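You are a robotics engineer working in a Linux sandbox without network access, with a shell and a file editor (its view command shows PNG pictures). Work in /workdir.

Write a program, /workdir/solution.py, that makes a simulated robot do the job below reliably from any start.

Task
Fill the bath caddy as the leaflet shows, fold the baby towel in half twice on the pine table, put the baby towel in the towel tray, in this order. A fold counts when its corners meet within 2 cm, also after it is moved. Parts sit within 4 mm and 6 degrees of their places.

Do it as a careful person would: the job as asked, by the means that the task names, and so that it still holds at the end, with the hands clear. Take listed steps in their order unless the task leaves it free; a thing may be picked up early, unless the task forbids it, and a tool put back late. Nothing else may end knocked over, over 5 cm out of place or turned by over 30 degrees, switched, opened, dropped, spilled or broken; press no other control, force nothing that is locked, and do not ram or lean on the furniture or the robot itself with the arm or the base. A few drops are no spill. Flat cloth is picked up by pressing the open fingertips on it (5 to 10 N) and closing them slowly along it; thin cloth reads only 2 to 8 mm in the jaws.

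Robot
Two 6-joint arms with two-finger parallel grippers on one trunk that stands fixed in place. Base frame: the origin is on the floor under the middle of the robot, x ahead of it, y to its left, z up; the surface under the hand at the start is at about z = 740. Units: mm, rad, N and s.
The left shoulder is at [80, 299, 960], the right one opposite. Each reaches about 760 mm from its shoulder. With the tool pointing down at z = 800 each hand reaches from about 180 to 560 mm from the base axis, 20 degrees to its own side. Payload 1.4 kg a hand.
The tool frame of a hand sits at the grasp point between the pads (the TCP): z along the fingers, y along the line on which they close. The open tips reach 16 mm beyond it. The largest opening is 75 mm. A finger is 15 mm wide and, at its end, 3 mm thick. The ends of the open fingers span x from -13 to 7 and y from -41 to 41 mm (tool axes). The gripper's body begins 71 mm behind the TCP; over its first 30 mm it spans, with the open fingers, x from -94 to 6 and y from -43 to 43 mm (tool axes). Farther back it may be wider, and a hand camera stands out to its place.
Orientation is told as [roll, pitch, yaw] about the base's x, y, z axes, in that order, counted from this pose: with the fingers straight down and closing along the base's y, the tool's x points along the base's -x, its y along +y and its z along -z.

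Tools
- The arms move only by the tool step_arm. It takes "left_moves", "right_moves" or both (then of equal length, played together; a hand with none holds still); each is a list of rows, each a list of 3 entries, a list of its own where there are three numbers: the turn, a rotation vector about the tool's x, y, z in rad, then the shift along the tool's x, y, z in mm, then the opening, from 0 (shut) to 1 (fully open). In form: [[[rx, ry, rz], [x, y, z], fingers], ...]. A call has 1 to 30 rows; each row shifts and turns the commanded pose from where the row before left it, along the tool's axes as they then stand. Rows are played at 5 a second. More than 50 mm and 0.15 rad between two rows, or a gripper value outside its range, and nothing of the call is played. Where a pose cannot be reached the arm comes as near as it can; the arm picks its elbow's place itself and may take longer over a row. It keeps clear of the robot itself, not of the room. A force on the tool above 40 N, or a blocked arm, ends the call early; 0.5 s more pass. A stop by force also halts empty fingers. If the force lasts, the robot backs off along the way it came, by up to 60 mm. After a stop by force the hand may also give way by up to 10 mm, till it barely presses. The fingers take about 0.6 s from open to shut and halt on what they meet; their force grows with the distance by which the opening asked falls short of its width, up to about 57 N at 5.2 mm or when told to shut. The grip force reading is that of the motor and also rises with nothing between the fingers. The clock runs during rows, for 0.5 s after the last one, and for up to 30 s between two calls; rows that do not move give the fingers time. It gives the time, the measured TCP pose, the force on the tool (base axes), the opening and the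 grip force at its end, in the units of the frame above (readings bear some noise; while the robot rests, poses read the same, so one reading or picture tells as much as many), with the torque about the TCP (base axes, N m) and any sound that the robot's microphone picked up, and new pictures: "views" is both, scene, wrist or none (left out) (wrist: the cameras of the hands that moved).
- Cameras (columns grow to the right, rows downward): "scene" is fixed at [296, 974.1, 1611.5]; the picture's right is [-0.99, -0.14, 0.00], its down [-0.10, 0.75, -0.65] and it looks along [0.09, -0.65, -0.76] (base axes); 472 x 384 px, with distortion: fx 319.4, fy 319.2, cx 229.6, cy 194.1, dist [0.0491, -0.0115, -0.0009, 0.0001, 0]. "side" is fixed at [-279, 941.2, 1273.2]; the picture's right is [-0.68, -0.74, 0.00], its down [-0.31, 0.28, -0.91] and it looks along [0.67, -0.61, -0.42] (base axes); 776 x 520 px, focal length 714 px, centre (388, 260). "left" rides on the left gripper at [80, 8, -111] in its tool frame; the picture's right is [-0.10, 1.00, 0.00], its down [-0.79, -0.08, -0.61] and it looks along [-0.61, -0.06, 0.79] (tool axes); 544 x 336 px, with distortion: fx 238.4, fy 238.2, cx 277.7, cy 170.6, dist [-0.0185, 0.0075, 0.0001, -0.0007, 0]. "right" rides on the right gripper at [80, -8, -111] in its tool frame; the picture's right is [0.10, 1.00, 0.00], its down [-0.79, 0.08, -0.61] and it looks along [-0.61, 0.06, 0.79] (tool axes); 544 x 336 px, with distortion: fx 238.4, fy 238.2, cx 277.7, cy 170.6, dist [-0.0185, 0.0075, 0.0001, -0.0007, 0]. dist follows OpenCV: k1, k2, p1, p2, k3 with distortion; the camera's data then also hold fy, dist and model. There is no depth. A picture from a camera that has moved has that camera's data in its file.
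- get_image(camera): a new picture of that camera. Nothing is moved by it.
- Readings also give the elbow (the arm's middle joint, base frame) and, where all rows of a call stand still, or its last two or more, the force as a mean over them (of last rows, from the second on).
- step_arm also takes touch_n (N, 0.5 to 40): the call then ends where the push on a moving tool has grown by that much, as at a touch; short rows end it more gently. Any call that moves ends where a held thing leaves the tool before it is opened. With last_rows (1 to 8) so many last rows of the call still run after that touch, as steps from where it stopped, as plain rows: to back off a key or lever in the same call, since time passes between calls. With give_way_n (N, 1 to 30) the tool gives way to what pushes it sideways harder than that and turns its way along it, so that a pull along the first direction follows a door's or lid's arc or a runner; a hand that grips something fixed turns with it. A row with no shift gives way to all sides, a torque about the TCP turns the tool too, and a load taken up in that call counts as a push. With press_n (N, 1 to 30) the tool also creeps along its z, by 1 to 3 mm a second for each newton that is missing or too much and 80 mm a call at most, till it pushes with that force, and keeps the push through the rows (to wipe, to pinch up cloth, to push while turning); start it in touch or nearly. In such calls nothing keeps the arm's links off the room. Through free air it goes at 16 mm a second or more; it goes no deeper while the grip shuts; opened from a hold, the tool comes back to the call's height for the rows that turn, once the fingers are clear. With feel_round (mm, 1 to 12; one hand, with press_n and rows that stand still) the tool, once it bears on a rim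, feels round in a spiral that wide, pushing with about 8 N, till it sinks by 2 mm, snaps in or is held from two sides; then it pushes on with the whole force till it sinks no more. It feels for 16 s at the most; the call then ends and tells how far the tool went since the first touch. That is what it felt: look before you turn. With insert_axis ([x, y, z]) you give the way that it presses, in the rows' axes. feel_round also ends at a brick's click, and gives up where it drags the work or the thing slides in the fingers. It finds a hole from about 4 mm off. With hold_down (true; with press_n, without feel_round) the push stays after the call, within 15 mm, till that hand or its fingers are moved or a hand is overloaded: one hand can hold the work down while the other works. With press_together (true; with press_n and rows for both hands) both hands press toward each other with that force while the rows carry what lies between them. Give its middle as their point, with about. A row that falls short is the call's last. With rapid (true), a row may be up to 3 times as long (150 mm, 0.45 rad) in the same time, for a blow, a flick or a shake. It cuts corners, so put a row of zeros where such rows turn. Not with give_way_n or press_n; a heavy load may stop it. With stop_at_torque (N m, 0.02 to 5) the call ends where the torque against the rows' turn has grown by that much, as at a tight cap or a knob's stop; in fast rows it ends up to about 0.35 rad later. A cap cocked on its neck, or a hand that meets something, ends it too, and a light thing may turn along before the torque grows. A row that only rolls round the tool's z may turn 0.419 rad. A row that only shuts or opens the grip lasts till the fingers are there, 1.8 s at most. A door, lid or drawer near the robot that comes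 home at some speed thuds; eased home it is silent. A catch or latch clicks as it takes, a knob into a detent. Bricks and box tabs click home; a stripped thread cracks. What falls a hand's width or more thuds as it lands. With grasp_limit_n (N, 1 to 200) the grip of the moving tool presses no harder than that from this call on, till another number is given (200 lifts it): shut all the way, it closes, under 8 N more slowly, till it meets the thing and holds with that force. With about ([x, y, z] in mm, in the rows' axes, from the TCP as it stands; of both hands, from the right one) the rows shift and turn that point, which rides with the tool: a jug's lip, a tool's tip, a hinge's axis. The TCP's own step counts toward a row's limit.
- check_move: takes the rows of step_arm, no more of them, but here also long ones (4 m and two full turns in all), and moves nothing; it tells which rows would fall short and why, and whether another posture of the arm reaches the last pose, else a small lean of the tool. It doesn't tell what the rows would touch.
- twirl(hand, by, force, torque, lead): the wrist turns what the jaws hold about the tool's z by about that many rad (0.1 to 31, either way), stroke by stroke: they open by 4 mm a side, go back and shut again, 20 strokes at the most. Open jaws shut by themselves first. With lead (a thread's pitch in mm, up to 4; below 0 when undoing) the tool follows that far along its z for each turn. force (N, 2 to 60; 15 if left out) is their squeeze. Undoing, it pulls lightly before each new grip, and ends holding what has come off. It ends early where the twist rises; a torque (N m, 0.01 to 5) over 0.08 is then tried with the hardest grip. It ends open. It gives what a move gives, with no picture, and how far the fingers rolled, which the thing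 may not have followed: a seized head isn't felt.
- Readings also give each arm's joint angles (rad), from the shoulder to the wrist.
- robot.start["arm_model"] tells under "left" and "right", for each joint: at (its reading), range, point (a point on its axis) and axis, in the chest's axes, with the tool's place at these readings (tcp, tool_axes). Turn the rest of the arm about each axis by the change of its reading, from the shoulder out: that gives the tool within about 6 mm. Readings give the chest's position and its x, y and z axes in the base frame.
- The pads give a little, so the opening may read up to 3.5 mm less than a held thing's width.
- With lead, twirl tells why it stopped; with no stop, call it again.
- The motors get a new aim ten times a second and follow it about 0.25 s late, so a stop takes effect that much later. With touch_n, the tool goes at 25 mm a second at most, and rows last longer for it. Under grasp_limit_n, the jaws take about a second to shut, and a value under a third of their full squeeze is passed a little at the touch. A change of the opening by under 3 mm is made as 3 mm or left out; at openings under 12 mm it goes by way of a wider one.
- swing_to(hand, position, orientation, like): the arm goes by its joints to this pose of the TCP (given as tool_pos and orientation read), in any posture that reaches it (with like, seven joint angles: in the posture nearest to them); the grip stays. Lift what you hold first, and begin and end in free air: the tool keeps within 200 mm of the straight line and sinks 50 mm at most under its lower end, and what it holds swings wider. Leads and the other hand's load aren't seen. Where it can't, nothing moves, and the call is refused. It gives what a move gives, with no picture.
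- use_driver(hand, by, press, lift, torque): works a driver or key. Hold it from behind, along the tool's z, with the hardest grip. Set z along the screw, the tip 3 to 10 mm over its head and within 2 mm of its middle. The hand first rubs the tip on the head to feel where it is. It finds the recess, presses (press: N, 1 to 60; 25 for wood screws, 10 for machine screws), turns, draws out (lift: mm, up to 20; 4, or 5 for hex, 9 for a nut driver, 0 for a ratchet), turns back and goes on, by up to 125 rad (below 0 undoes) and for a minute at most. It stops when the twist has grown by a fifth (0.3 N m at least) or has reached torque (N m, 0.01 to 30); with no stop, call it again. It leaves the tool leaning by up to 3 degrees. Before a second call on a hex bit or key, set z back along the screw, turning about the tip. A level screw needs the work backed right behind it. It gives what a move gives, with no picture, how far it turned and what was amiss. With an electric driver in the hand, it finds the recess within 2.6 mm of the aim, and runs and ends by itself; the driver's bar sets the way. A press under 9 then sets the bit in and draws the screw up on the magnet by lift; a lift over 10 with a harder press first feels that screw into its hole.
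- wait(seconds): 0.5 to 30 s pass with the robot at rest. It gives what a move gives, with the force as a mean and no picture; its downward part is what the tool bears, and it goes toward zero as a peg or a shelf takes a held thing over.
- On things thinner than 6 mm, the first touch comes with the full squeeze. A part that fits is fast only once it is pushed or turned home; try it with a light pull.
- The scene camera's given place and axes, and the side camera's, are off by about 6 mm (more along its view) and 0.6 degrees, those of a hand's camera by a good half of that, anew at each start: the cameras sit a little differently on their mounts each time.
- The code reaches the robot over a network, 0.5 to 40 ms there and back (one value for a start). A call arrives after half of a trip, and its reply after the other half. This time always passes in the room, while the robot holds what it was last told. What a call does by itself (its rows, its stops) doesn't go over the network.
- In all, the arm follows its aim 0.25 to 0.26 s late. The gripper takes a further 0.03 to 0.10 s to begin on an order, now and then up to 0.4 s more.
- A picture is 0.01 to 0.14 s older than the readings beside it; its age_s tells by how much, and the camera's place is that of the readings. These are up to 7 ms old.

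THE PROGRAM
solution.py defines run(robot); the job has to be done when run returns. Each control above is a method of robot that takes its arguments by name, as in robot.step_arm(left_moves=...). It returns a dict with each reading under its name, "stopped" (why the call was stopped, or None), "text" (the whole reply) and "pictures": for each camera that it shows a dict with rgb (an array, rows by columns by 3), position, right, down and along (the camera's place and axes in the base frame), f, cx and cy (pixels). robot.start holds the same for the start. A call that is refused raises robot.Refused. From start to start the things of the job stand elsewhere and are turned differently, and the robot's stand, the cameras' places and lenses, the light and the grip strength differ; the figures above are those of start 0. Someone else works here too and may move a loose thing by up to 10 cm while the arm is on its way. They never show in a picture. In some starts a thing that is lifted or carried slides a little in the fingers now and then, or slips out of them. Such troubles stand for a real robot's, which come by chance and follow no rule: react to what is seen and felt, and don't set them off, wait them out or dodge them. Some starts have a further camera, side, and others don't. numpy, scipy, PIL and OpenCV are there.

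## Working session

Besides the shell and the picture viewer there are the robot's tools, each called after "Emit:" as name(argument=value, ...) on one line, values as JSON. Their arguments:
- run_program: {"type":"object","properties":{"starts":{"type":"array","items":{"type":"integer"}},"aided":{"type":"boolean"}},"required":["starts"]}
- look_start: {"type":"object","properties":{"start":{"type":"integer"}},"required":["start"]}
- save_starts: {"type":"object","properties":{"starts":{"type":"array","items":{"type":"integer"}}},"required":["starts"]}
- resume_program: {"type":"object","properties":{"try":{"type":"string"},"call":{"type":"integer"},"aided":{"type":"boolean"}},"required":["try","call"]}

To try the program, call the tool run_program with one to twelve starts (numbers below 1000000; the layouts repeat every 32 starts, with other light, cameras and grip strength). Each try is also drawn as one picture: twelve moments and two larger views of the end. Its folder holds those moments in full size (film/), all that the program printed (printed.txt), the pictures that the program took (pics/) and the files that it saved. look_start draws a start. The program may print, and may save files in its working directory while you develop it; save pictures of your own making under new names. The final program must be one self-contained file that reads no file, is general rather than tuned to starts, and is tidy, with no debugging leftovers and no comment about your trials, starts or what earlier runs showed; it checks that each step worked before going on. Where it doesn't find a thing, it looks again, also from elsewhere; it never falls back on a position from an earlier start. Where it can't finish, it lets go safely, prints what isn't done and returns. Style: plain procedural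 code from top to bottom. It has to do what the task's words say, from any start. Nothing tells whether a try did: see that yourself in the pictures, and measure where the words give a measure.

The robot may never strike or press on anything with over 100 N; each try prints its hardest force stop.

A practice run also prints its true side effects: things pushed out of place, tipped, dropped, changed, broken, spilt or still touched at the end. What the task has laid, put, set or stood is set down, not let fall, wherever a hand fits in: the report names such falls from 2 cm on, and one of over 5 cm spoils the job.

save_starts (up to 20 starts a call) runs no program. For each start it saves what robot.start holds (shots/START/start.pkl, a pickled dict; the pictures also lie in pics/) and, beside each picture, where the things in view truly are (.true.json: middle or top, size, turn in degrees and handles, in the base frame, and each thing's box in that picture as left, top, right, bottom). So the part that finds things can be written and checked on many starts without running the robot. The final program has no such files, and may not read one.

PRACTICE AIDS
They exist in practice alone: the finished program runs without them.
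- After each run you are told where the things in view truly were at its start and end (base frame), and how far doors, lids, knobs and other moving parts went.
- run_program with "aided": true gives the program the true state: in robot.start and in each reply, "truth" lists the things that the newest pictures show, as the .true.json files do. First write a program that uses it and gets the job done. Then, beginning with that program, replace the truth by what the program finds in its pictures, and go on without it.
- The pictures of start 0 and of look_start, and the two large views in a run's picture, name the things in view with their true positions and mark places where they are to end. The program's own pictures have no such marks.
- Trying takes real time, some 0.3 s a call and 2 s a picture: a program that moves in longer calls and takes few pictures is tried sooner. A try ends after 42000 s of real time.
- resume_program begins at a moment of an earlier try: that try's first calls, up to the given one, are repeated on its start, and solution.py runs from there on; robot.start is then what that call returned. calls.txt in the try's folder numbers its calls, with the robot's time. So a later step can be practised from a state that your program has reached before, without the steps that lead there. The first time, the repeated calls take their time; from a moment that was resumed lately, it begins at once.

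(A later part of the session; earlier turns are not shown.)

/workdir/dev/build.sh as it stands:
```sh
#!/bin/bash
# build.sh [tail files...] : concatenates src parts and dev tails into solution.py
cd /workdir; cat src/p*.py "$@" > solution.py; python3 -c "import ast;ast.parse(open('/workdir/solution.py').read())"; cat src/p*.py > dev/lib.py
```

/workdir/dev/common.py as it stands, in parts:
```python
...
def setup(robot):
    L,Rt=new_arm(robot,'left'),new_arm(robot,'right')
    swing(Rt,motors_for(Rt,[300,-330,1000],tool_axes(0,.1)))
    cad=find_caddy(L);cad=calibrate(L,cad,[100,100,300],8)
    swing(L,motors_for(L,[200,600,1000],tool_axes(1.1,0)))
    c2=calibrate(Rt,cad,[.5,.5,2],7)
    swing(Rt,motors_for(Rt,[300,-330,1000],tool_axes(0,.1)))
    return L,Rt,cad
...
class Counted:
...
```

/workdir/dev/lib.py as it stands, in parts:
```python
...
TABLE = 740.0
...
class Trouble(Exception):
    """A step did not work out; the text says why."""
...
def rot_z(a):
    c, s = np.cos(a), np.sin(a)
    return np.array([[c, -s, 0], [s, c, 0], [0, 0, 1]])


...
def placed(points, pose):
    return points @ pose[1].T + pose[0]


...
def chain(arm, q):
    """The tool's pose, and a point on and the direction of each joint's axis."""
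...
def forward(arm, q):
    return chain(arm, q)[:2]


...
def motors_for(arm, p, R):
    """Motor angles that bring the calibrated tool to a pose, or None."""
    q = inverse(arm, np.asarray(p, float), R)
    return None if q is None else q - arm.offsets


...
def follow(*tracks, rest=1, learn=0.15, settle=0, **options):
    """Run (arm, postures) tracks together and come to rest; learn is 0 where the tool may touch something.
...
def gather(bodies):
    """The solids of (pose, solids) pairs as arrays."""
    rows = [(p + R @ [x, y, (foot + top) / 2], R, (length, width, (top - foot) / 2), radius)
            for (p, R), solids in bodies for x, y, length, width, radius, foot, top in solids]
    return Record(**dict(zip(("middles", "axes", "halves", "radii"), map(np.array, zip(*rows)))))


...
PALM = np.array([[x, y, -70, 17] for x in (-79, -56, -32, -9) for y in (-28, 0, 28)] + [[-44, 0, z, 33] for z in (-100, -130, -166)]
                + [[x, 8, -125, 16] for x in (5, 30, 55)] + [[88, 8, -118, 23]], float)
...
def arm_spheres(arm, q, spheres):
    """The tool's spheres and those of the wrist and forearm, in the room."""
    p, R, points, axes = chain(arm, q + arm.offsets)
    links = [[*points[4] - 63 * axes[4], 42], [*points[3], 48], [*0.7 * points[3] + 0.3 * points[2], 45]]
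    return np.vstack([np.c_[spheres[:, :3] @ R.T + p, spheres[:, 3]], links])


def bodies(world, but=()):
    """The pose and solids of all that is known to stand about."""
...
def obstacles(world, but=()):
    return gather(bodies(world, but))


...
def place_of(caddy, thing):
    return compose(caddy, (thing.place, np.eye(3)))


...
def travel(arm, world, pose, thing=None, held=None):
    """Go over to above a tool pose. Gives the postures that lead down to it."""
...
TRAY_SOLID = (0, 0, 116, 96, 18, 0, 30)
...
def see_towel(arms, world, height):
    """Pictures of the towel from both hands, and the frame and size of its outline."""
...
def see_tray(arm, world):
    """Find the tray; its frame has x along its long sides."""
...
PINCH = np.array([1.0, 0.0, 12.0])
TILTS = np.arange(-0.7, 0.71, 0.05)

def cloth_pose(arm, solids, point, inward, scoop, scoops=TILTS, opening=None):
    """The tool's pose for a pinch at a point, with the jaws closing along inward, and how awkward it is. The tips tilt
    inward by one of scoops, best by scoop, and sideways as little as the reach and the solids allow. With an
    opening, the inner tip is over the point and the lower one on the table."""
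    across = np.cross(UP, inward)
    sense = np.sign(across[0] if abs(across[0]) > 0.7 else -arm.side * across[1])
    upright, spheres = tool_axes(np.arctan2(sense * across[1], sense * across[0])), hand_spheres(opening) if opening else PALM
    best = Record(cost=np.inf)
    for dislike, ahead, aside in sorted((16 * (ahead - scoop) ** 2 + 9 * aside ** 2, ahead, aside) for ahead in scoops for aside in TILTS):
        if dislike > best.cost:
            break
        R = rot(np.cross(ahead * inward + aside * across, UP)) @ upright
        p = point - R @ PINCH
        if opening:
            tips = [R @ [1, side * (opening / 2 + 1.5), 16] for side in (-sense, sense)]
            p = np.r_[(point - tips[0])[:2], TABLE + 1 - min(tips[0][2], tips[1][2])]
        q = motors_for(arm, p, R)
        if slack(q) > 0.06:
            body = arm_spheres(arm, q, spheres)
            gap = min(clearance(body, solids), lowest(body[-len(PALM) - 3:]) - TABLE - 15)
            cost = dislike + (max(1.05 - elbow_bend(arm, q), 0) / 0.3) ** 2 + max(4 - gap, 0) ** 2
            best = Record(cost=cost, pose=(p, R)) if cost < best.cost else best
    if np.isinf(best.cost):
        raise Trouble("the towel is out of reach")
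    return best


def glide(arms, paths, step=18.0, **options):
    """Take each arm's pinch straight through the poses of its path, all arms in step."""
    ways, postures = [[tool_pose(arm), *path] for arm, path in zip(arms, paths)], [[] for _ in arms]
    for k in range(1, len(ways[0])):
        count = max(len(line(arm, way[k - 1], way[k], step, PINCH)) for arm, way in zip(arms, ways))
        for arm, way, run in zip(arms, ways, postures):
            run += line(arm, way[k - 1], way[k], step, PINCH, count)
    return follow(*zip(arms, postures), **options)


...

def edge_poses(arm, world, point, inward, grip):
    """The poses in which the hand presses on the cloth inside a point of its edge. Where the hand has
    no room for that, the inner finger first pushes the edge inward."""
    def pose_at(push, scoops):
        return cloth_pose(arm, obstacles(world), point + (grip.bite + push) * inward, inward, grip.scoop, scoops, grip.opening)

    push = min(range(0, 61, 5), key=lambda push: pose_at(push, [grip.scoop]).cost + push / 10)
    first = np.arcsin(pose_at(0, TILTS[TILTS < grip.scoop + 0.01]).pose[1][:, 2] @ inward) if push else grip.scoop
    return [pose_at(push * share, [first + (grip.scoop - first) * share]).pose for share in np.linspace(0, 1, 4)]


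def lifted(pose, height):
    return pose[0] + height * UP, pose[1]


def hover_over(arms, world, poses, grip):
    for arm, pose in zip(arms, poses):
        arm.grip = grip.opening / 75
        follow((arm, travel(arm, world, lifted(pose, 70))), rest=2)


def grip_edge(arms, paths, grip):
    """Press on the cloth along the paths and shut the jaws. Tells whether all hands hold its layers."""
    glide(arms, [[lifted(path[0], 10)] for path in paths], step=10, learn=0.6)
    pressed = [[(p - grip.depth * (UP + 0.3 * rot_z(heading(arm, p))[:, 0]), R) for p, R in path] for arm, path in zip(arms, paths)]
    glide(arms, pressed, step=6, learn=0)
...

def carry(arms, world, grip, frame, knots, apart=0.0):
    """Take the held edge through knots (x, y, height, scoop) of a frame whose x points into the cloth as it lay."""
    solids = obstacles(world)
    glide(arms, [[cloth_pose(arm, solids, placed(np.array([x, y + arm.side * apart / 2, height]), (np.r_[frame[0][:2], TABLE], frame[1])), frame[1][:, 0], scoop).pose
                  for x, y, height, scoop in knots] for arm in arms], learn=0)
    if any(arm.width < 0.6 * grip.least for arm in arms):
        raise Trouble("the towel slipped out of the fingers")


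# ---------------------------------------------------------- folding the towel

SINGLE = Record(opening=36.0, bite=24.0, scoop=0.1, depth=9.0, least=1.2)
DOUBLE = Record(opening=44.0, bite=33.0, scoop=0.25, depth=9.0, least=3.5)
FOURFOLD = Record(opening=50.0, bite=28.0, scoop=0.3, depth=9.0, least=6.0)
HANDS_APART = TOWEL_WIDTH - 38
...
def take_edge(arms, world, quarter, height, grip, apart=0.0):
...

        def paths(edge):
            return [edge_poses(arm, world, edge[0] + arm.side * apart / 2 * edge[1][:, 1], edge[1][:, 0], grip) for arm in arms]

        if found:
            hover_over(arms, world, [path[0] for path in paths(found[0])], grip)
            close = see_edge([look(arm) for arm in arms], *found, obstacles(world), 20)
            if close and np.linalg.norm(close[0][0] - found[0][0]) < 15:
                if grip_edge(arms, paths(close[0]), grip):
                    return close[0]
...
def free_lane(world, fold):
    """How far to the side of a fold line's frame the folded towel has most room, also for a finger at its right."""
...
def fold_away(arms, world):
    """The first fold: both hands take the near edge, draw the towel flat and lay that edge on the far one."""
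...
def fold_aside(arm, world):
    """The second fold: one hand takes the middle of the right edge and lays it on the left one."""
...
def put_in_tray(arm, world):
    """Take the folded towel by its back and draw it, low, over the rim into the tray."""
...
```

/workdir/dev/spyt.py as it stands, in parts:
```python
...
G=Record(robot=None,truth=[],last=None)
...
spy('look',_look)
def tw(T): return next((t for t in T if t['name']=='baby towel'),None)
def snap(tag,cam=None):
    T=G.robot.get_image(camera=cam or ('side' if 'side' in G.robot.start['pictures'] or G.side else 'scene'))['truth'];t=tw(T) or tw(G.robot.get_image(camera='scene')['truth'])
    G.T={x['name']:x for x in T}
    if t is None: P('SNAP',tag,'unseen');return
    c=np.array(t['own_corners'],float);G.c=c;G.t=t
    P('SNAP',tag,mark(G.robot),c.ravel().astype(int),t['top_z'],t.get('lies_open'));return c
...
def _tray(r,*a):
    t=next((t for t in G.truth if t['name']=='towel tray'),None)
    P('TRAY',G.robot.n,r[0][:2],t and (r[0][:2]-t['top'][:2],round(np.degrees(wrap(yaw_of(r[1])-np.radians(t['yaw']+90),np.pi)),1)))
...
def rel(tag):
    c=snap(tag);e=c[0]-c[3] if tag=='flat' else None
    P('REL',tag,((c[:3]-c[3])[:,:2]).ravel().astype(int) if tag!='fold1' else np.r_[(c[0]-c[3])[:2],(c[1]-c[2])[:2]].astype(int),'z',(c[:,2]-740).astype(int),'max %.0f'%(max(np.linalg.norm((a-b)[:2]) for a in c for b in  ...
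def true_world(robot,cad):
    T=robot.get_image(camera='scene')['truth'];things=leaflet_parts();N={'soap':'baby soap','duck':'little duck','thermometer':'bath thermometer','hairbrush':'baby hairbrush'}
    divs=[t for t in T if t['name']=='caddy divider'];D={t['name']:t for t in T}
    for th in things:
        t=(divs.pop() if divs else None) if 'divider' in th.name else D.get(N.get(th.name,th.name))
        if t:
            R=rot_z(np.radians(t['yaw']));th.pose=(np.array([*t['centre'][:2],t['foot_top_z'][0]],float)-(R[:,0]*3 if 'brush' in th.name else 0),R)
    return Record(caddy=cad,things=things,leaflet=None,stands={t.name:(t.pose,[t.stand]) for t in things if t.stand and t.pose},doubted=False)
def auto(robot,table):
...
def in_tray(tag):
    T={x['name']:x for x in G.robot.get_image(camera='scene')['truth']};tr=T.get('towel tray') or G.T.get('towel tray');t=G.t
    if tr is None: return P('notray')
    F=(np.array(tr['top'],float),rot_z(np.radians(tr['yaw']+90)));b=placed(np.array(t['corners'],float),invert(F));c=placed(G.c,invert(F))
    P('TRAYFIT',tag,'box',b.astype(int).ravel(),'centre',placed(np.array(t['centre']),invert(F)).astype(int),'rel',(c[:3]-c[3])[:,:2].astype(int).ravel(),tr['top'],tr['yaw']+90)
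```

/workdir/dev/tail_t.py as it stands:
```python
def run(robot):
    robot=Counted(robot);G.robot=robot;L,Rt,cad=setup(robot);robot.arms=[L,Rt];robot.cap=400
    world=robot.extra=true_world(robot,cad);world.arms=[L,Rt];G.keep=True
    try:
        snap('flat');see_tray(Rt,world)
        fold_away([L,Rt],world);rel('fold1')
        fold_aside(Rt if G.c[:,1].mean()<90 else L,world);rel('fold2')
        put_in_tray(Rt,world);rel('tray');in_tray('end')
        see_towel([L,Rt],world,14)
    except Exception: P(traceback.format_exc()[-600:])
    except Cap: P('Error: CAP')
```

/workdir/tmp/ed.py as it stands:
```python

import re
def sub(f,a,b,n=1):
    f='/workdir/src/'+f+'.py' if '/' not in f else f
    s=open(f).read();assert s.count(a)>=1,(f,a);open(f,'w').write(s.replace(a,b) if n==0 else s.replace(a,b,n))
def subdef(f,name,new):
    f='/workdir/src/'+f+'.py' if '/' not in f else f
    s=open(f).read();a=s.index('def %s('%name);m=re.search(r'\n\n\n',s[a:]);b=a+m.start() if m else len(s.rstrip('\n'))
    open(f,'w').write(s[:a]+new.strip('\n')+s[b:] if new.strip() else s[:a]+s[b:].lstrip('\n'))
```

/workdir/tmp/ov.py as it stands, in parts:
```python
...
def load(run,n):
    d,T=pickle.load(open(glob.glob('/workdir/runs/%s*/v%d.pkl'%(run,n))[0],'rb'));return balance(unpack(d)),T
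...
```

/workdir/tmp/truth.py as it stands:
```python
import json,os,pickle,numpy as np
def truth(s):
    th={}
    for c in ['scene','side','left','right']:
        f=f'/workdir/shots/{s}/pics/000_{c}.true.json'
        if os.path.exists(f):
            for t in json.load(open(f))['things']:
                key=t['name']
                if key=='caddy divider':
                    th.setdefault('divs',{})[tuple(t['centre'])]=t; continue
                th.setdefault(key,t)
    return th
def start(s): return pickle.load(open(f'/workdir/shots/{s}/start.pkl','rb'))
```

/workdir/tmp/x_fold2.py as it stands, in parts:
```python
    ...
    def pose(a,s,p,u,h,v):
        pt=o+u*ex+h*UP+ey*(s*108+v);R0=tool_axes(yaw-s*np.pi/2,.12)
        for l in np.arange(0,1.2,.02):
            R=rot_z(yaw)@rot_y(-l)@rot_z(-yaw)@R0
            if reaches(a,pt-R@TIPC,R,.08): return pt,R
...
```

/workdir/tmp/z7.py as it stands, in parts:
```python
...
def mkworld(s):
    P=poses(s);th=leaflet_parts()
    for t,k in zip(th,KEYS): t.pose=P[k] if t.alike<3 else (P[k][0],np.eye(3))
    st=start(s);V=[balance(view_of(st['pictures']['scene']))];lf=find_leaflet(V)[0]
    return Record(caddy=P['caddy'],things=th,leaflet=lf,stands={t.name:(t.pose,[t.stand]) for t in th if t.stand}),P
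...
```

View /workdir/tmp/a.png

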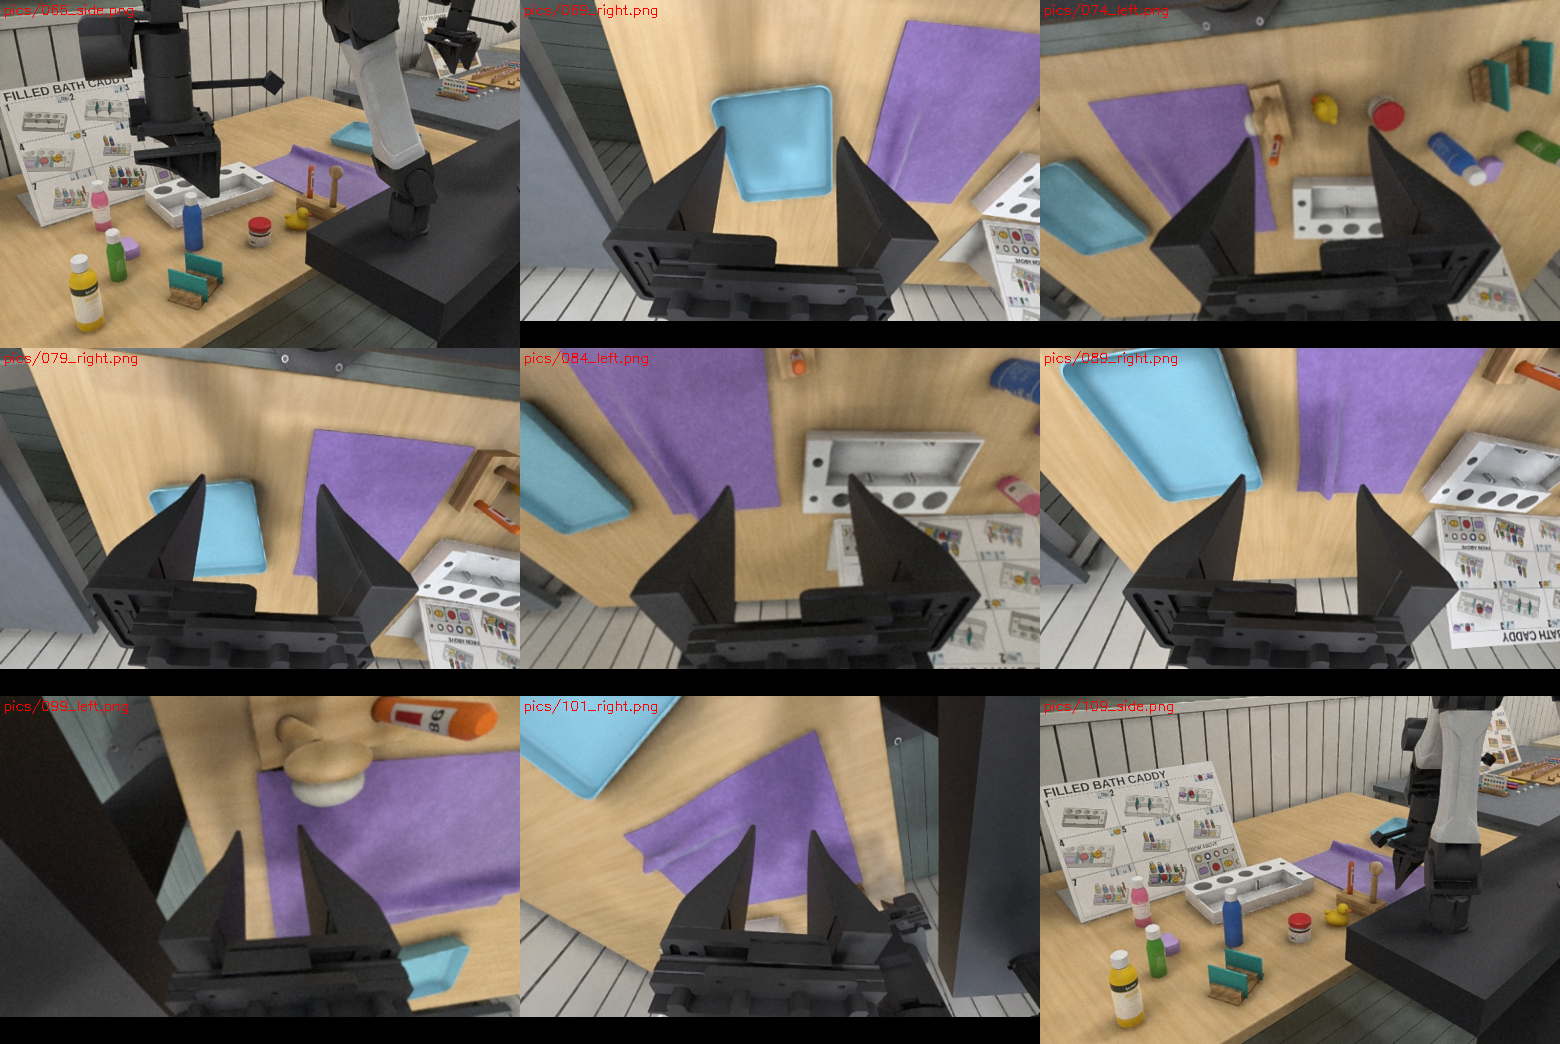

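```bash
cd /workdir && cat > tmp/w2.py <<'E'
from data import *
def gap(f):
    d,_=pickle.load(open(f,'rb'));A=[Record(**x) for x in d];S=[]
    for a in A:
        a.offsets=np.zeros(6);a.shift=np.zeros(3);a.tilt=np.eye(3);S.append(arm_spheres(a,a.q,PALM))
    D=np.linalg.norm(S[0][:,None,:3]-S[1][None,:,:3],axis=2)-S[0][:,None,3]-S[1][None,:,3]
    i,j=np.unravel_index(D.argmin(),D.shape)
    # capsules of j4 motors
    seg=[]
    for a in A:
        p,R,pts,ax=chain(a,a.q);seg.append(np.array([pts[4]-t*ax[4] for t in np.arange(30,91,5)]))
    print(f[-28:],'gap %.0f'%D.min(),i,j,len(S[0]),'motor axes %.0f'%np.linalg.norm(seg[0][:,None]-seg[1][None],axis=2).min(),forward(A[0],A[0].q)[0],forward(A[1],A[1].q)[0])
for f in sorted(glob.glob('runs/052*/state*.pkl'))+sorted(glob.glob('runs/035*/state*.pkl')):
    if int(f.split('state')[1][:-4])>60: gap(f)
E
python3 tmp/w2.py; grep -h "TRAY\|sky" runs/052*/log.txt
```

```text
runs/052_start0/state90.pkl gap 1 19 2 22 motor axes 117 [261.3 159.1 813.1] [302.9 -75.7 916.8]
runs/052_start12/state90.pkl gap 9 19 0 22 motor axes 111 [219.5 210.7 809.5] [229.   -4.7 915.8]
runs/052_start20/state94.pkl gap 5 19 19 22 motor axes 63 [323.4  44.9 823.5] [ 304.2 -197.6  778.5]
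runs/052_start23/state90.pkl gap 6 19 2 22 motor axes 156 [278.2 161.9 808.5] [325.  -73.1 920.7]
runs/052_start26/state91.pkl gap 2 19 2 22 motor axes 117 [249.1 210.3 827.8] [292.9 -16.1 925.9]
runs/035_start10/state62.pkl gap -9 19 19 22 motor axes 49 [286.6 218.8 755.9] [270.3  -4.1 760.6]
runs/035_start10/state64.pkl gap -5 19 19 22 motor axes 53 [215.6 243.6 897.7] [218.8  17.1 905. ]
runs/035_start10/state66.pkl gap 16 19 19 22 motor axes 77 [454.4 219.1 774.8] [451.1  -1.9 778.4]
runs/035_start10/state71.pkl gap 228 0 19 22 motor axes 315 [300.8 328.7 997.9] [381.5 -48.3 912.2]
runs/035_start10/state72.pkl gap 228 0 19 22 motor axes 315 [300.8 328.7 997.9] [381.5 -48.3 912.2]
runs/035_start10/state79.pkl gap 336 0 20 22 motor axes 458 [300.8 328.7 997.9] [416.6 -17.4 764.8]
runs/035_start10/state81.pkl gap 242 0 19 22 motor axes 338 [300.8 328.7 997.9] [412.8   3.6 867.5]
runs/035_start10/state83.pkl gap 180 0 19 22 motor axes 274 [300.8 328.7 997.9] [405.6  68.1 873.3]
runs/035_start10/state85.pkl gap 117 0 19 22 motor axes 239 [300.8 328.7 997.9] [409.5 188.4 793.8]
runs/035_start10/state89.pkl gap 236 3 11 22 motor axes 312 [300.8 328.7 997.9] [376.1  38.4 943.8]
 sky [225.1 188.3]
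TRAY 57 [ 480.  -244.8] (array([-7. , -5.8]), np.float64(-0.0))
 sky [231.8 191. ]
TRAY 57 [ 340.9 -177. ] (array([-2.1,  0. ]), np.float64(0.0))
 sky [229.5 188.6]
TRAY 64 [ 536.8 -217.7] (array([-6.2, -1.7]), np.float64(-0.7))
 sky [137.5 191.8]
 sky [229.6 190.6]
TRAY 62 [ 528.8 -403. ] (array([-3.2, -5. ]), np.float64(-0.0))
 sky [227.8 189. ]
TRAY 57 [ 459.9 -250.5] (array([-2.1, -2.5]), np.float64(0.1))
 sky [227.9 188.3]
TRAY 58 [ 480.7 -239.8] (array([-9.3, -7.8]), np.float64(-0.7))
```

```bash
cd /workdir && python3 - <<'E'
import sys;sys.path.insert(0,'tmp')
from ed import *
sub('p7_towel','''def glide(''','''def beside(world, arm, pose):
    """The solids in the way of one arm while the other holds a pose, if any."""
    spheres = [] if pose is None else arm_spheres(arm, motors_for(arm, *pose), PALM) + [0, 0, 0, 10]
    return gather(bodies(world) + [((np.array([x, y, z]), np.eye(3)), [(0, 0, r, r, r, -r, r)]) for x, y, z, r in spheres])


def glide(''')
sub('p7_towel','def edge_poses(arm, world, point, inward, grip):','def edge_poses(arm, solids, point, inward, grip):')
sub('p7_towel','cloth_pose(arm, obstacles(world), point + (grip','cloth_pose(arm, solids, point + (grip')
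sub('p7_towel','''        def paths(edge):
            return [edge_poses(arm, world, edge[0] + arm.side * apart / 2 * edge[1][:, 1], edge[1][:, 0], grip) for arm in arms]

''','''        def paths(edge):
            found = []
            for arm in arms:
                solids = beside(world, arms[0], found[0][-1] if found else None)
                found.append(edge_poses(arm, solids, edge[0] + arm.side * apart / 2 * edge[1][:, 1], edge[1][:, 0], grip))
            return found

''')
subdef('p7_towel','carry','''
def carry(arms, world, grip, frame, knots, apart=0.0):
    """Take the held edge through knots (x, y, height, scoop) of a frame whose x points into the cloth as it lay."""
    paths, level = [], (np.r_[frame[0][:2], TABLE], frame[1])
    for arm in arms:
        paths.append([cloth_pose(arm, beside(world, arms[0], paths[0][k] if paths else None),
                                 placed(np.array([x, y + arm.side * apart / 2, height]), level), frame[1][:, 0], scoop).pose
                      for k, (x, y, height, scoop) in enumerate(knots)])
    glide(arms, paths, learn=0)
    if any(arm.width < 0.6 * grip.least for arm in arms):
        raise Trouble("the towel slipped out of the fingers")
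''')
subdef('p7_towel','hover_over','''
def hover_over(arms, world, poses, grip):
    """Bring the open hands over poses; two hands come from the sides."""
    for arm, (p, R) in list(zip(arms, poses))[::-1]:
        arm.grip = grip.opening / 75
        wide = lifted((p + [10, 50 * arm.side, 0], R), 140) if len(arms) > 1 else lifted((p, R), 70)
        follow((arm, travel(arm, world, wide)), rest=2)
    if len(arms) > 1:
        glide(arms, [[lifted(pose, 130), lifted(pose, 70)] for pose in poses], step=25, rest=2)
''')
E
dev/build.sh dev/common.py dev/spyt.py dev/tail_t.py
cat > tmp/w1.py <<'E'
from z7 import *
import time
R_=Record(side=-1,hand='right',shift=np.zeros(3),tilt=np.eye(3),offsets=np.zeros(6))
T2=lambda pose:(pose[1][:2,2]*100).astype(int)
for s in range(32):
    w,P=mkworld(s);T=truth(s)
    for t in w.things: t.pose=place_of(w.caddy,t)
    tr=T['towel tray'];w.stands['tray']=((np.array([*tr['top'][:2],740.]),rot_z(np.radians(tr['yaw']+90))),[TRAY_SOLID])
    c=np.array(T['baby towel']['own_corners']);d=c[0]-c[1];R=rot_z(np.arctan2(-d[0],d[1]));p=(c[0]+c[1])/2;t0=time.time();o=[];prev=None
    for a in(arm,R_):
        ps=edge_poses(a,beside(w,arm,prev),p+a.side*111*R[:,1],R[:,0],SINGLE);prev=ps[-1];o.append('push %.0f %s %s'%(np.linalg.norm((ps[-1][0]+ps[-1][1]@PINCH-ps[0][0]-ps[0][1]@PINCH)[:2]),T2(ps[0]),T2(ps[-1])))
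    fold=np.clip(p[0],297,320)+111*abs(R[1,0])-p[0];F=(np.r_[(p+fold*R[:,0])[:2],740],R);lane=free_lane(w,F)
    for x,h in((-65,166),(0,158),(157,24)):
      prev=None
      for a in(arm,R_):
        r=cloth_pose(a,beside(w,arm,prev),placed(np.array([x,lane+11+a.side*111,h]),F),R[:,0],0);prev=r.pose;o.append(str(T2(prev))+(' c%.0f'%r.cost if r.cost>4 else ''))
    print(s,'%.0fs'%(time.time()-t0),'lane',lane,' | '.join(o),flush=True)
E
python3 tmp/w1.py | awk 'NR%2==1||NR==16||NR==4'
```

```text
0 0s lane -16 push 0 [9 0] [9 0] | push 0 [ 9 29] [ 9 29] | [0 0] | [ 0 34] | [0 0] | [ 0 29] | [0 0] | [ 0 14]
2 0s lane 0 push 0 [9 0] [9 0] | push 0 [ 9 34] [ 9 34] | [0 0] | [ 0 34] | [0 0] | [ 0 29] | [0 0] | [ 0 14]
3 0s lane -30 push 0 [9 0] [9 0] | push 0 [ 7 30] [ 7 30] | [0 0] | [-6 24] | [0 0] | [-6 19] | [0 0] | [-1 14]
4 0s lane -26 push 10 [0 0] [9 0] | push 14 [-3 34] [10 33] | [0 0] | [ 1 34] | [0 0] | [10 24] | [0 0] | [ 0 14]
6 0s lane -14 push 0 [9 0] [9 0] | push 0 [ 9 34] [ 9 34] | [0 0] | [ 0 34] | [0 0] | [ 0 29] | [0 0] | [ 0 14]
8 0s lane 18 push 0 [9 0] [9 0] | push 0 [ 8 25] [ 8 25] | [0 0] | [-2 29] | [0 0] | [-1 24] | [0 0] | [13 15]
10 0s lane 18 push 0 [9 0] [9 0] | push 0 [11 29] [11 29] | [0 0] | [10 19] | [0 0] | [ 0 19] | [0 0] | [10  9]
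12 0s lane 0 push 37 [-34   0] [9 0] | push 37 [-33  28] [ 9 34] | [0 0] | [ 0 29] | [0 0] | [ 0 24] | [0 4] | [ 0 19]
14 0s lane 8 push 0 [9 0] [9 0] | push 0 [ 9 34] [ 9 34] | [0 0] | [ 0 34] | [0 0] | [ 9 24] | [0 0] | [ 0 14]
15 0s lane 4 push 37 [-34   0] [9 0] | push 37 [-33  28] [ 9 34] | [0 0] | [ 0 34] | [0 0] | [ 9 24] | [0 0] | [ 0 14]
16 0s lane -8 push 19 [-14  -1] [9 0] | push 10 [-2 34] [ 7 34] | [0 0] | [-12  28] | [0 0] | [-6 24] | [0 0] | [-1 14]
18 0s lane -12 push 14 [-9  0] [ 9 15] | push 15 [-6 43] [ 8 43] | [0 0] | [ 4 24] | [0 0] | [ 0 19] | [0 0] | [14 20]
20 0s lane 0 push 0 [9 0] [9 0] | push 0 [10 24] [10 24] | [0 0] | [-9 24] | [0 0] | [-9 19] | [ 4 -5] | [0 9]
22 0s lane -16 push 0 [9 0] [9 0] | push 0 [ 9 29] [ 9 29] | [0 0] | [ 4 29] | [0 0] | [ 0 24] | [0 4] | [ 0 19]
24 0s lane 0 push 0 [9 0] [9 0] | push 0 [ 9 34] [ 9 34] | [0 0] | [ 0 34] | [0 0] | [ 9 24] | [0 0] | [ 0 14]
26 0s lane -26 push 0 [9 0] [9 0] | push 0 [ 8 29] [ 8 29] | [0 0] | [ 8 29] | [0 0] | [-1 24] | [0 0] | [ 4 15]
28 0s lane 0 push 0 [9 0] [9 0] | push 0 [ 9 29] [ 9 29] | [0 0] | [-10  29] | [0 0] | [-5 24] | [0 0] | [ 0 14]
30 0s lane -18 push 0 [9 1] [9 1] | push 0 [ 6 25] [ 6 25] | [0 0] | [-12  23] | [0 0] | [-12  18] | [0 0] | [-1 14]
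```

```bash
cd /workdir && python3 - <<'E'
import sys;sys.path.insert(0,'tmp')
from ed import *
sub('p7_towel','def cloth_pose(arm, solids, point, inward, scoop, scoops=TILTS, opening=None):','def cloth_pose(arm, solids, point, inward, scoop, splay, scoops=TILTS, opening=None):')
sub('p7_towel','''inward by one of scoops, best by scoop, and sideways as little as the reach and the solids allow. With an
    opening, the inner tip is over the point and the lower one on the table."""''','''inward by one of scoops, best by scoop, and toward the other hand as nearly by splay as reach and solids allow.
    With an opening, the inner tip is over the point and the lower one on the table."""''')
sub('p7_towel','''    for dislike, ahead, aside in sorted((16 * (ahead - scoop) ** 2 + 9 * aside ** 2, ahead, aside) for ahead in scoops for aside in TILTS):''',
'''    for dislike, ahead, aside in sorted((16 * (ahead - scoop) ** 2 + 9 * (aside + arm.side * splay) ** 2, ahead, aside)
                                        for ahead in scoops for aside in TILTS):''')
sub('p7_towel','grip.scoop, scoops, grip.opening)','grip.scoop, grip.splay, scoops, grip.opening)')
sub('p7_towel','frame[1][:, 0], scoop).pose','frame[1][:, 0], scoop, grip.splay).pose')
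sub('p7_towel','scoop=0.1, depth','scoop=0.1, splay=0.15, depth')
sub('p7_towel','scoop=0.25, depth','scoop=0.25, splay=0.0, depth')
sub('p7_towel','scoop=0.3, depth','scoop=0.3, splay=0.0, depth')
sub('/workdir/tmp/w1.py','R[:,0],0)','R[:,0],0,.15)')
E
cat > dev/tail_t.py <<'E'
def run(robot):
    robot,L,Rt=auto(robot,[('052_start%d'%s,n) for s,n in ((0,53),(12,53),(19,55),(20,54),(23,53),(26,54))]);world=robot.extra;robot.cap=400
    try:
        snap('flat');see_tray(Rt,world)
        fold_away([L,Rt],world);rel('fold1')
        fold_aside(Rt if G.c[:,1].mean()<90 else L,world);rel('fold2')
        put_in_tray(Rt,world);rel('tray');in_tray('end')
        see_towel([L,Rt],world,14)
    except Exception: P(traceback.format_exc()[-600:])
    except Cap: P('Error: CAP')
E
dev/build.sh dev/common.py dev/spyt.py dev/tail_t.py;python3 tmp/w1.py | awk 'NR%4==1||NR==19'; grep -h "SNAP flat" runs/052*/log.txt | cut -c1-14; sed -n 50,56p runs/052_start0/calls.txt
```

```text
0 0s lane -16 push 0 [ 10 -14] [ 10 -14] | push 0 [ 9 15] [ 9 15] | [  0 -14] | [ 0 19] | [  0 -14] | [ 0 14] | [  5 -14] | [ 0 14]
4 0s lane -26 push 10 [  0 -14] [  9 -15] | push 14 [-4 20] [10 19] | [  0 -14] | [ 0 19] | [  0 -14] | [ 0 14] | [  0 -14] | [ 0 14]
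8 0s lane 18 push 0 [ 11 -14] [ 11 -14] | push 0 [ 8 15] [ 8 15] | [  1 -14] | [-1 14] | [  1 -14] | [-1 14] | [  1 -14] | [ 8 25]
12 0s lane 0 push 37 [-33 -14] [ 10 -14] | push 37 [-34  14] [ 9 14] | [  0 -14] | [ 0 14] | [  0 -14] | [ 0 14] | [ -9 -14] | [ 0 19]
16 0s lane -8 push 19 [-13 -15] [ 11 -14] | push 10 [-1 19] [ 8 20] | [  1 -14] | [-1 19] | [  1 -14] | [-1 14] | [  1 -14] | [-1 14]
18 0s lane -12 push 19 [ -9 -15] [ 10 -14] | push 14 [-5 14] [ 9 15] | [  0 -14] | [ 0 14] | [  0 -14] | [ 0 14] | [  0 -14] | [ 9 25]
20 0s lane 0 push 0 [  9 -15] [  9 -15] | push 0 [10 14] [10 14] | [  0 -14] | [ 0 19] | [  0 -14] | [ 0 14] | [  0 -14] | [ 0 14]
24 0s lane 0 push 0 [ 10 -14] [ 10 -14] | push 0 [ 9 19] [ 9 19] | [  0 -14] | [ 0 19] | [  0 -14] | [ 0 14] | [0 0] | [ 0 14]
28 0s lane 0 push 0 [ 10 -14] [ 10 -14] | push 0 [ 9 15] [ 9 15] | [  0 -14] | [ 0 19] | [  0 -14] | [ 0 14] | [  0 -14] | [ 0 14]
SNAP flat 53 [
SNAP flat 53 [
SNAP flat 60 [
SNAP flat 54 [
SNAP flat 53 [
SNAP flat 54 [
50 75.0 s get_image
51 79.0 s step_arm
52 79.0 s get_image
53 79.0 s get_image
54 81.2 s step_arm
55 82.3 s step_arm
56 83.3 s wait
```

```bash
cd /workdir && cat > dev/tail_t.py <<'E'
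def run(robot):
    robot=Counted(robot);G.robot=robot;L,Rt,cad=setup(robot);robot.arms=[L,Rt];robot.cap=400
    world=robot.extra=true_world(robot,cad);world.arms=[L,Rt];G.keep=True
    try:
        snap('flat');see_tray(Rt,world)
        fold_away([L,Rt],world);rel('fold1')
        fold_aside(Rt if G.c[:,1].mean()<90 else L,world);rel('fold2')
        put_in_tray(Rt,world);rel('tray');in_tray('end')
        see_towel([L,Rt],world,14)
    except Exception: P(traceback.format_exc()[-300:])
    except Cap: P('Error: CAP')
E
dev/build.sh dev/common.py dev/spyt.py dev/tail_t.py
```

```text
(no output)
```

Emit:
run_program(starts=[12,20,26], aided=true)

```text
start 12: the program ran to its end; ended at 212 s after 136 calls; force stops 0; side effects: none; picture: runs/053_start12/film.png
truly, at the start (base frame, mm): bath caddy middle [484.0, 403.0, 760.0], turned 88.0 degrees; bath foam bottle middle [523.0, 753.0, 802.0], turned 4.0 degrees; shampoo bottle middle [447.0, 830.0, 799.0], turned -149.0 degrees; body milk bottle middle [346.0, 830.0, 794.0], turned 177.0 degrees; massage oil bottle middle [540.0, 575.0, 789.0], turned -28.0 degrees; caddy divider middle [381.0, 669.0, 769.0], turned -87.0 degrees; caddy divider middle [384.0, 618.0, 769.0], turned -87.0 degrees; baby soap middle [271.0, 674.0, 752.0], turned -137.0 degrees; cream jar middle [339.0, 517.0, 763.0], turned 33.0 degrees; little duck middle [244.0, 572.0, 764.0], turned 155.0 degrees; baby hairbrush middle [219.0, 346.0, 805.0], turned -121.0 degrees; bath thermometer middle [274.0, 317.0, 797.0], turned -121.0 degrees; baby towel middle [360.0, 100.0, 745.0], its own corners [[191.0, 228.0, 743.0], [193.0, -31.0, 743.0], [529.0, -6.0, 743.0], [529.0, 219.0, 743.0]], 97% lying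 open; pine table top [545.0, 250.0, 740.0], turned -90.0 degrees; towel tray top [343.0, -177.0, 744.0], turned -110.0 degrees; brush block middle [247.0, 333.0, 756.0], turned -121.0 degrees
truly, at the end (base frame, mm): bath caddy middle [484.0, 403.0, 760.0], turned 88.0 degrees; bath foam bottle middle [523.0, 753.0, 802.0], turned 4.0 degrees; shampoo bottle middle [447.0, 830.0, 799.0], turned -149.0 degrees; body milk bottle middle [346.0, 830.0, 794.0], turned 177.0 degrees; massage oil bottle middle [540.0, 575.0, 789.0], turned -28.0 degrees; caddy divider middle [381.0, 669.0, 769.0], turned -87.0 degrees; caddy divider middle [384.0, 618.0, 769.0], turned -87.0 degrees; baby soap middle [271.0, 674.0, 752.0], turned -137.0 degrees; cream jar middle [339.0, 517.0, 763.0], turned 33.0 degrees; little duck middle [244.0, 572.0, 764.0], turned 155.0 degrees; baby hairbrush middle [219.0, 346.0, 805.0], turned -121.0 degrees; bath thermometer middle [274.0, 317.0, 797.0], turned -121.0 degrees; baby towel middle [342.0, 105.0, 743.0], its own corners [[167.0, 228.0, 743.0], [184.0, -28.0, 743.0], [514.0, -20.0, 743.0], [503.0, 239.0, 743.0]], 100% lying open; pine table top [545.0, 250.0, 740.0], turned -90.0 degrees; towel tray top [343.0, -177.0, 744.0], turned -110.0 degrees; brush block middle [247.0, 333.0, 756.0], turned -121.0 degrees

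start 20: the program ran to its end; ended at 267 s after 186 calls; force stops 0; side effects: none; picture: runs/053_start20/film.png
truly, at the start (base frame, mm): bath caddy middle [529.0, 210.0, 760.0], turned -75.0 degrees; bath foam bottle middle [444.0, 414.0, 802.0], turned 134.0 degrees; shampoo bottle middle [536.0, 462.0, 799.0], turned -142.0 degrees; body milk bottle middle [675.0, 499.0, 794.0], turned -14.0 degrees; massage oil bottle middle [287.0, 279.0, 789.0], turned 171.0 degrees; caddy divider middle [338.0, 492.0, 769.0], turned -91.0 degrees; caddy divider middle [336.0, 440.0, 769.0], turned -91.0 degrees; baby soap middle [563.0, 586.0, 752.0], turned 81.0 degrees; cream jar middle [352.0, 350.0, 763.0], turned 124.0 degrees; little duck middle [377.0, 270.0, 764.0], turned -147.0 degrees; baby hairbrush middle [293.0, 188.0, 805.0], turned -93.0 degrees; bath thermometer middle [355.0, 188.0, 797.0], turned -93.0 degrees; baby towel middle [475.0, -85.0, 745.0], its own corners [[309.0, 48.0, 743.0], [305.0, -212.0, 743.0], [641.0, -196.0, 743.0], [647.0, 30.0, 743.0]], 96% lying open; pine table top [645.0, 50.0, 740.0], turned -90.0 degrees; towel tray top [532.0, -398.0, 744.0], turned -62.0 degrees; slotted block middle [337.0, 466.0, 750.0], turned -91.0 degrees
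truly, at the end (base frame, mm): bath caddy middle [529.0, 210.0, 760.0], turned -75.0 degrees; bath foam bottle middle [444.0, 414.0, 802.0], turned 134.0 degrees; shampoo bottle middle [536.0, 462.0, 799.0], turned -142.0 degrees; body milk bottle middle [675.0, 499.0, 794.0], turned -14.0 degrees; massage oil bottle middle [287.0, 279.0, 789.0], turned 171.0 degrees; caddy divider middle [338.0, 492.0, 769.0], turned -91.0 degrees; caddy divider middle [336.0, 440.0, 769.0], turned -91.0 degrees; baby soap middle [563.0, 586.0, 752.0], turned 81.0 degrees; cream jar middle [352.0, 350.0, 763.0], turned 124.0 degrees; little duck middle [377.0, 270.0, 764.0], turned -147.0 degrees; baby hairbrush middle [293.0, 188.0, 805.0], turned -93.0 degrees; bath thermometer middle [355.0, 188.0, 797.0], turned -93.0 degrees; baby towel middle [542.0, -392.0, 756.0], its own corners [[599.0, -309.0, 754.0], [610.0, -317.0, 752.0], [599.0, -323.0, 768.0], [600.0, -312.0, 747.0]], 26% lying open; pine table top [645.0, 50.0, 740.0], turned -90.0 degrees; towel tray top [532.0, -398.0, 744.0], turned -62.0 degrees; towel tray middle [532.0, -398.0, 754.0], turned -62.0 degrees

start 26: the program ran to its end; ended at 261 s after 181 calls; force stops 0; side effects: none; picture: runs/053_start26/film.png
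truly, at the start (base frame, mm): bath caddy middle [461.0, 380.0, 760.0], turned -92.0 degrees; bath foam bottle middle [580.0, 413.0, 802.0], turned 55.0 degrees; shampoo bottle middle [230.0, 625.0, 799.0], turned -108.0 degrees; body milk bottle middle [423.0, 564.0, 794.0], turned 53.0 degrees; massage oil bottle middle [243.0, 767.0, 789.0], turned -127.0 degrees; caddy divider middle [378.0, 685.0, 769.0], turned -90.0 degrees; caddy divider middle [378.0, 633.0, 769.0], turned -90.0 degrees; baby soap middle [311.0, 541.0, 752.0], turned -128.0 degrees; cream jar middle [554.0, 668.0, 763.0], turned 103.0 degrees; little duck middle [269.0, 459.0, 764.0], turned -1.0 degrees; baby hairbrush middle [259.0, 353.0, 805.0], turned -119.0 degrees; bath thermometer middle [315.0, 326.0, 797.0], turned -118.0 degrees; baby towel middle [421.0, 116.0, 745.0], its own corners [[246.0, 236.0, 743.0], [260.0, -23.0, 743.0], [594.0, 17.0, 743.0], [584.0, 243.0, 743.0]], 95% lying open; pine table top [595.0, 250.0, 740.0], turned -90.0 degrees; towel tray top [490.0, -232.0, 744.0], turned -120.0 degrees; towel tray middle [490.0, -232.0, 754.0], turned -120.0 degrees
truly, at the end (base frame, mm): bath caddy middle [461.0, 380.0, 760.0], turned -92.0 degrees; bath foam bottle middle [580.0, 413.0, 802.0], turned 55.0 degrees; shampoo bottle middle [230.0, 625.0, 799.0], turned -108.0 degrees; body milk bottle middle [423.0, 564.0, 794.0], turned 53.0 degrees; massage oil bottle middle [243.0, 767.0, 789.0], turned -127.0 degrees; caddy divider middle [378.0, 685.0, 769.0], turned -90.0 degrees; caddy divider middle [378.0, 633.0, 769.0], turned -90.0 degrees; baby soap middle [311.0, 541.0, 752.0], turned -128.0 degrees; cream jar middle [554.0, 668.0, 763.0], turned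 103.0 degrees; little duck middle [269.0, 459.0, 764.0], turned -1.0 degrees; baby hairbrush middle [259.0, 353.0, 805.0], turned -119.0 degrees; bath thermometer middle [315.0, 326.0, 797.0], turned -118.0 degrees; baby towel middle [496.0, -222.0, 752.0], its own corners [[603.0, -217.0, 749.0], [594.0, -206.0, 754.0], [583.0, -218.0, 764.0], [597.0, -216.0, 743.0]], 28% lying open; pine table top [595.0, 250.0, 740.0], turned -90.0 degrees; towel tray top [410.0, -368.0, 744.0], turned -122.0 degrees; towel tray middle [410.0, -368.0, 754.0], turned -122.0 degrees
```

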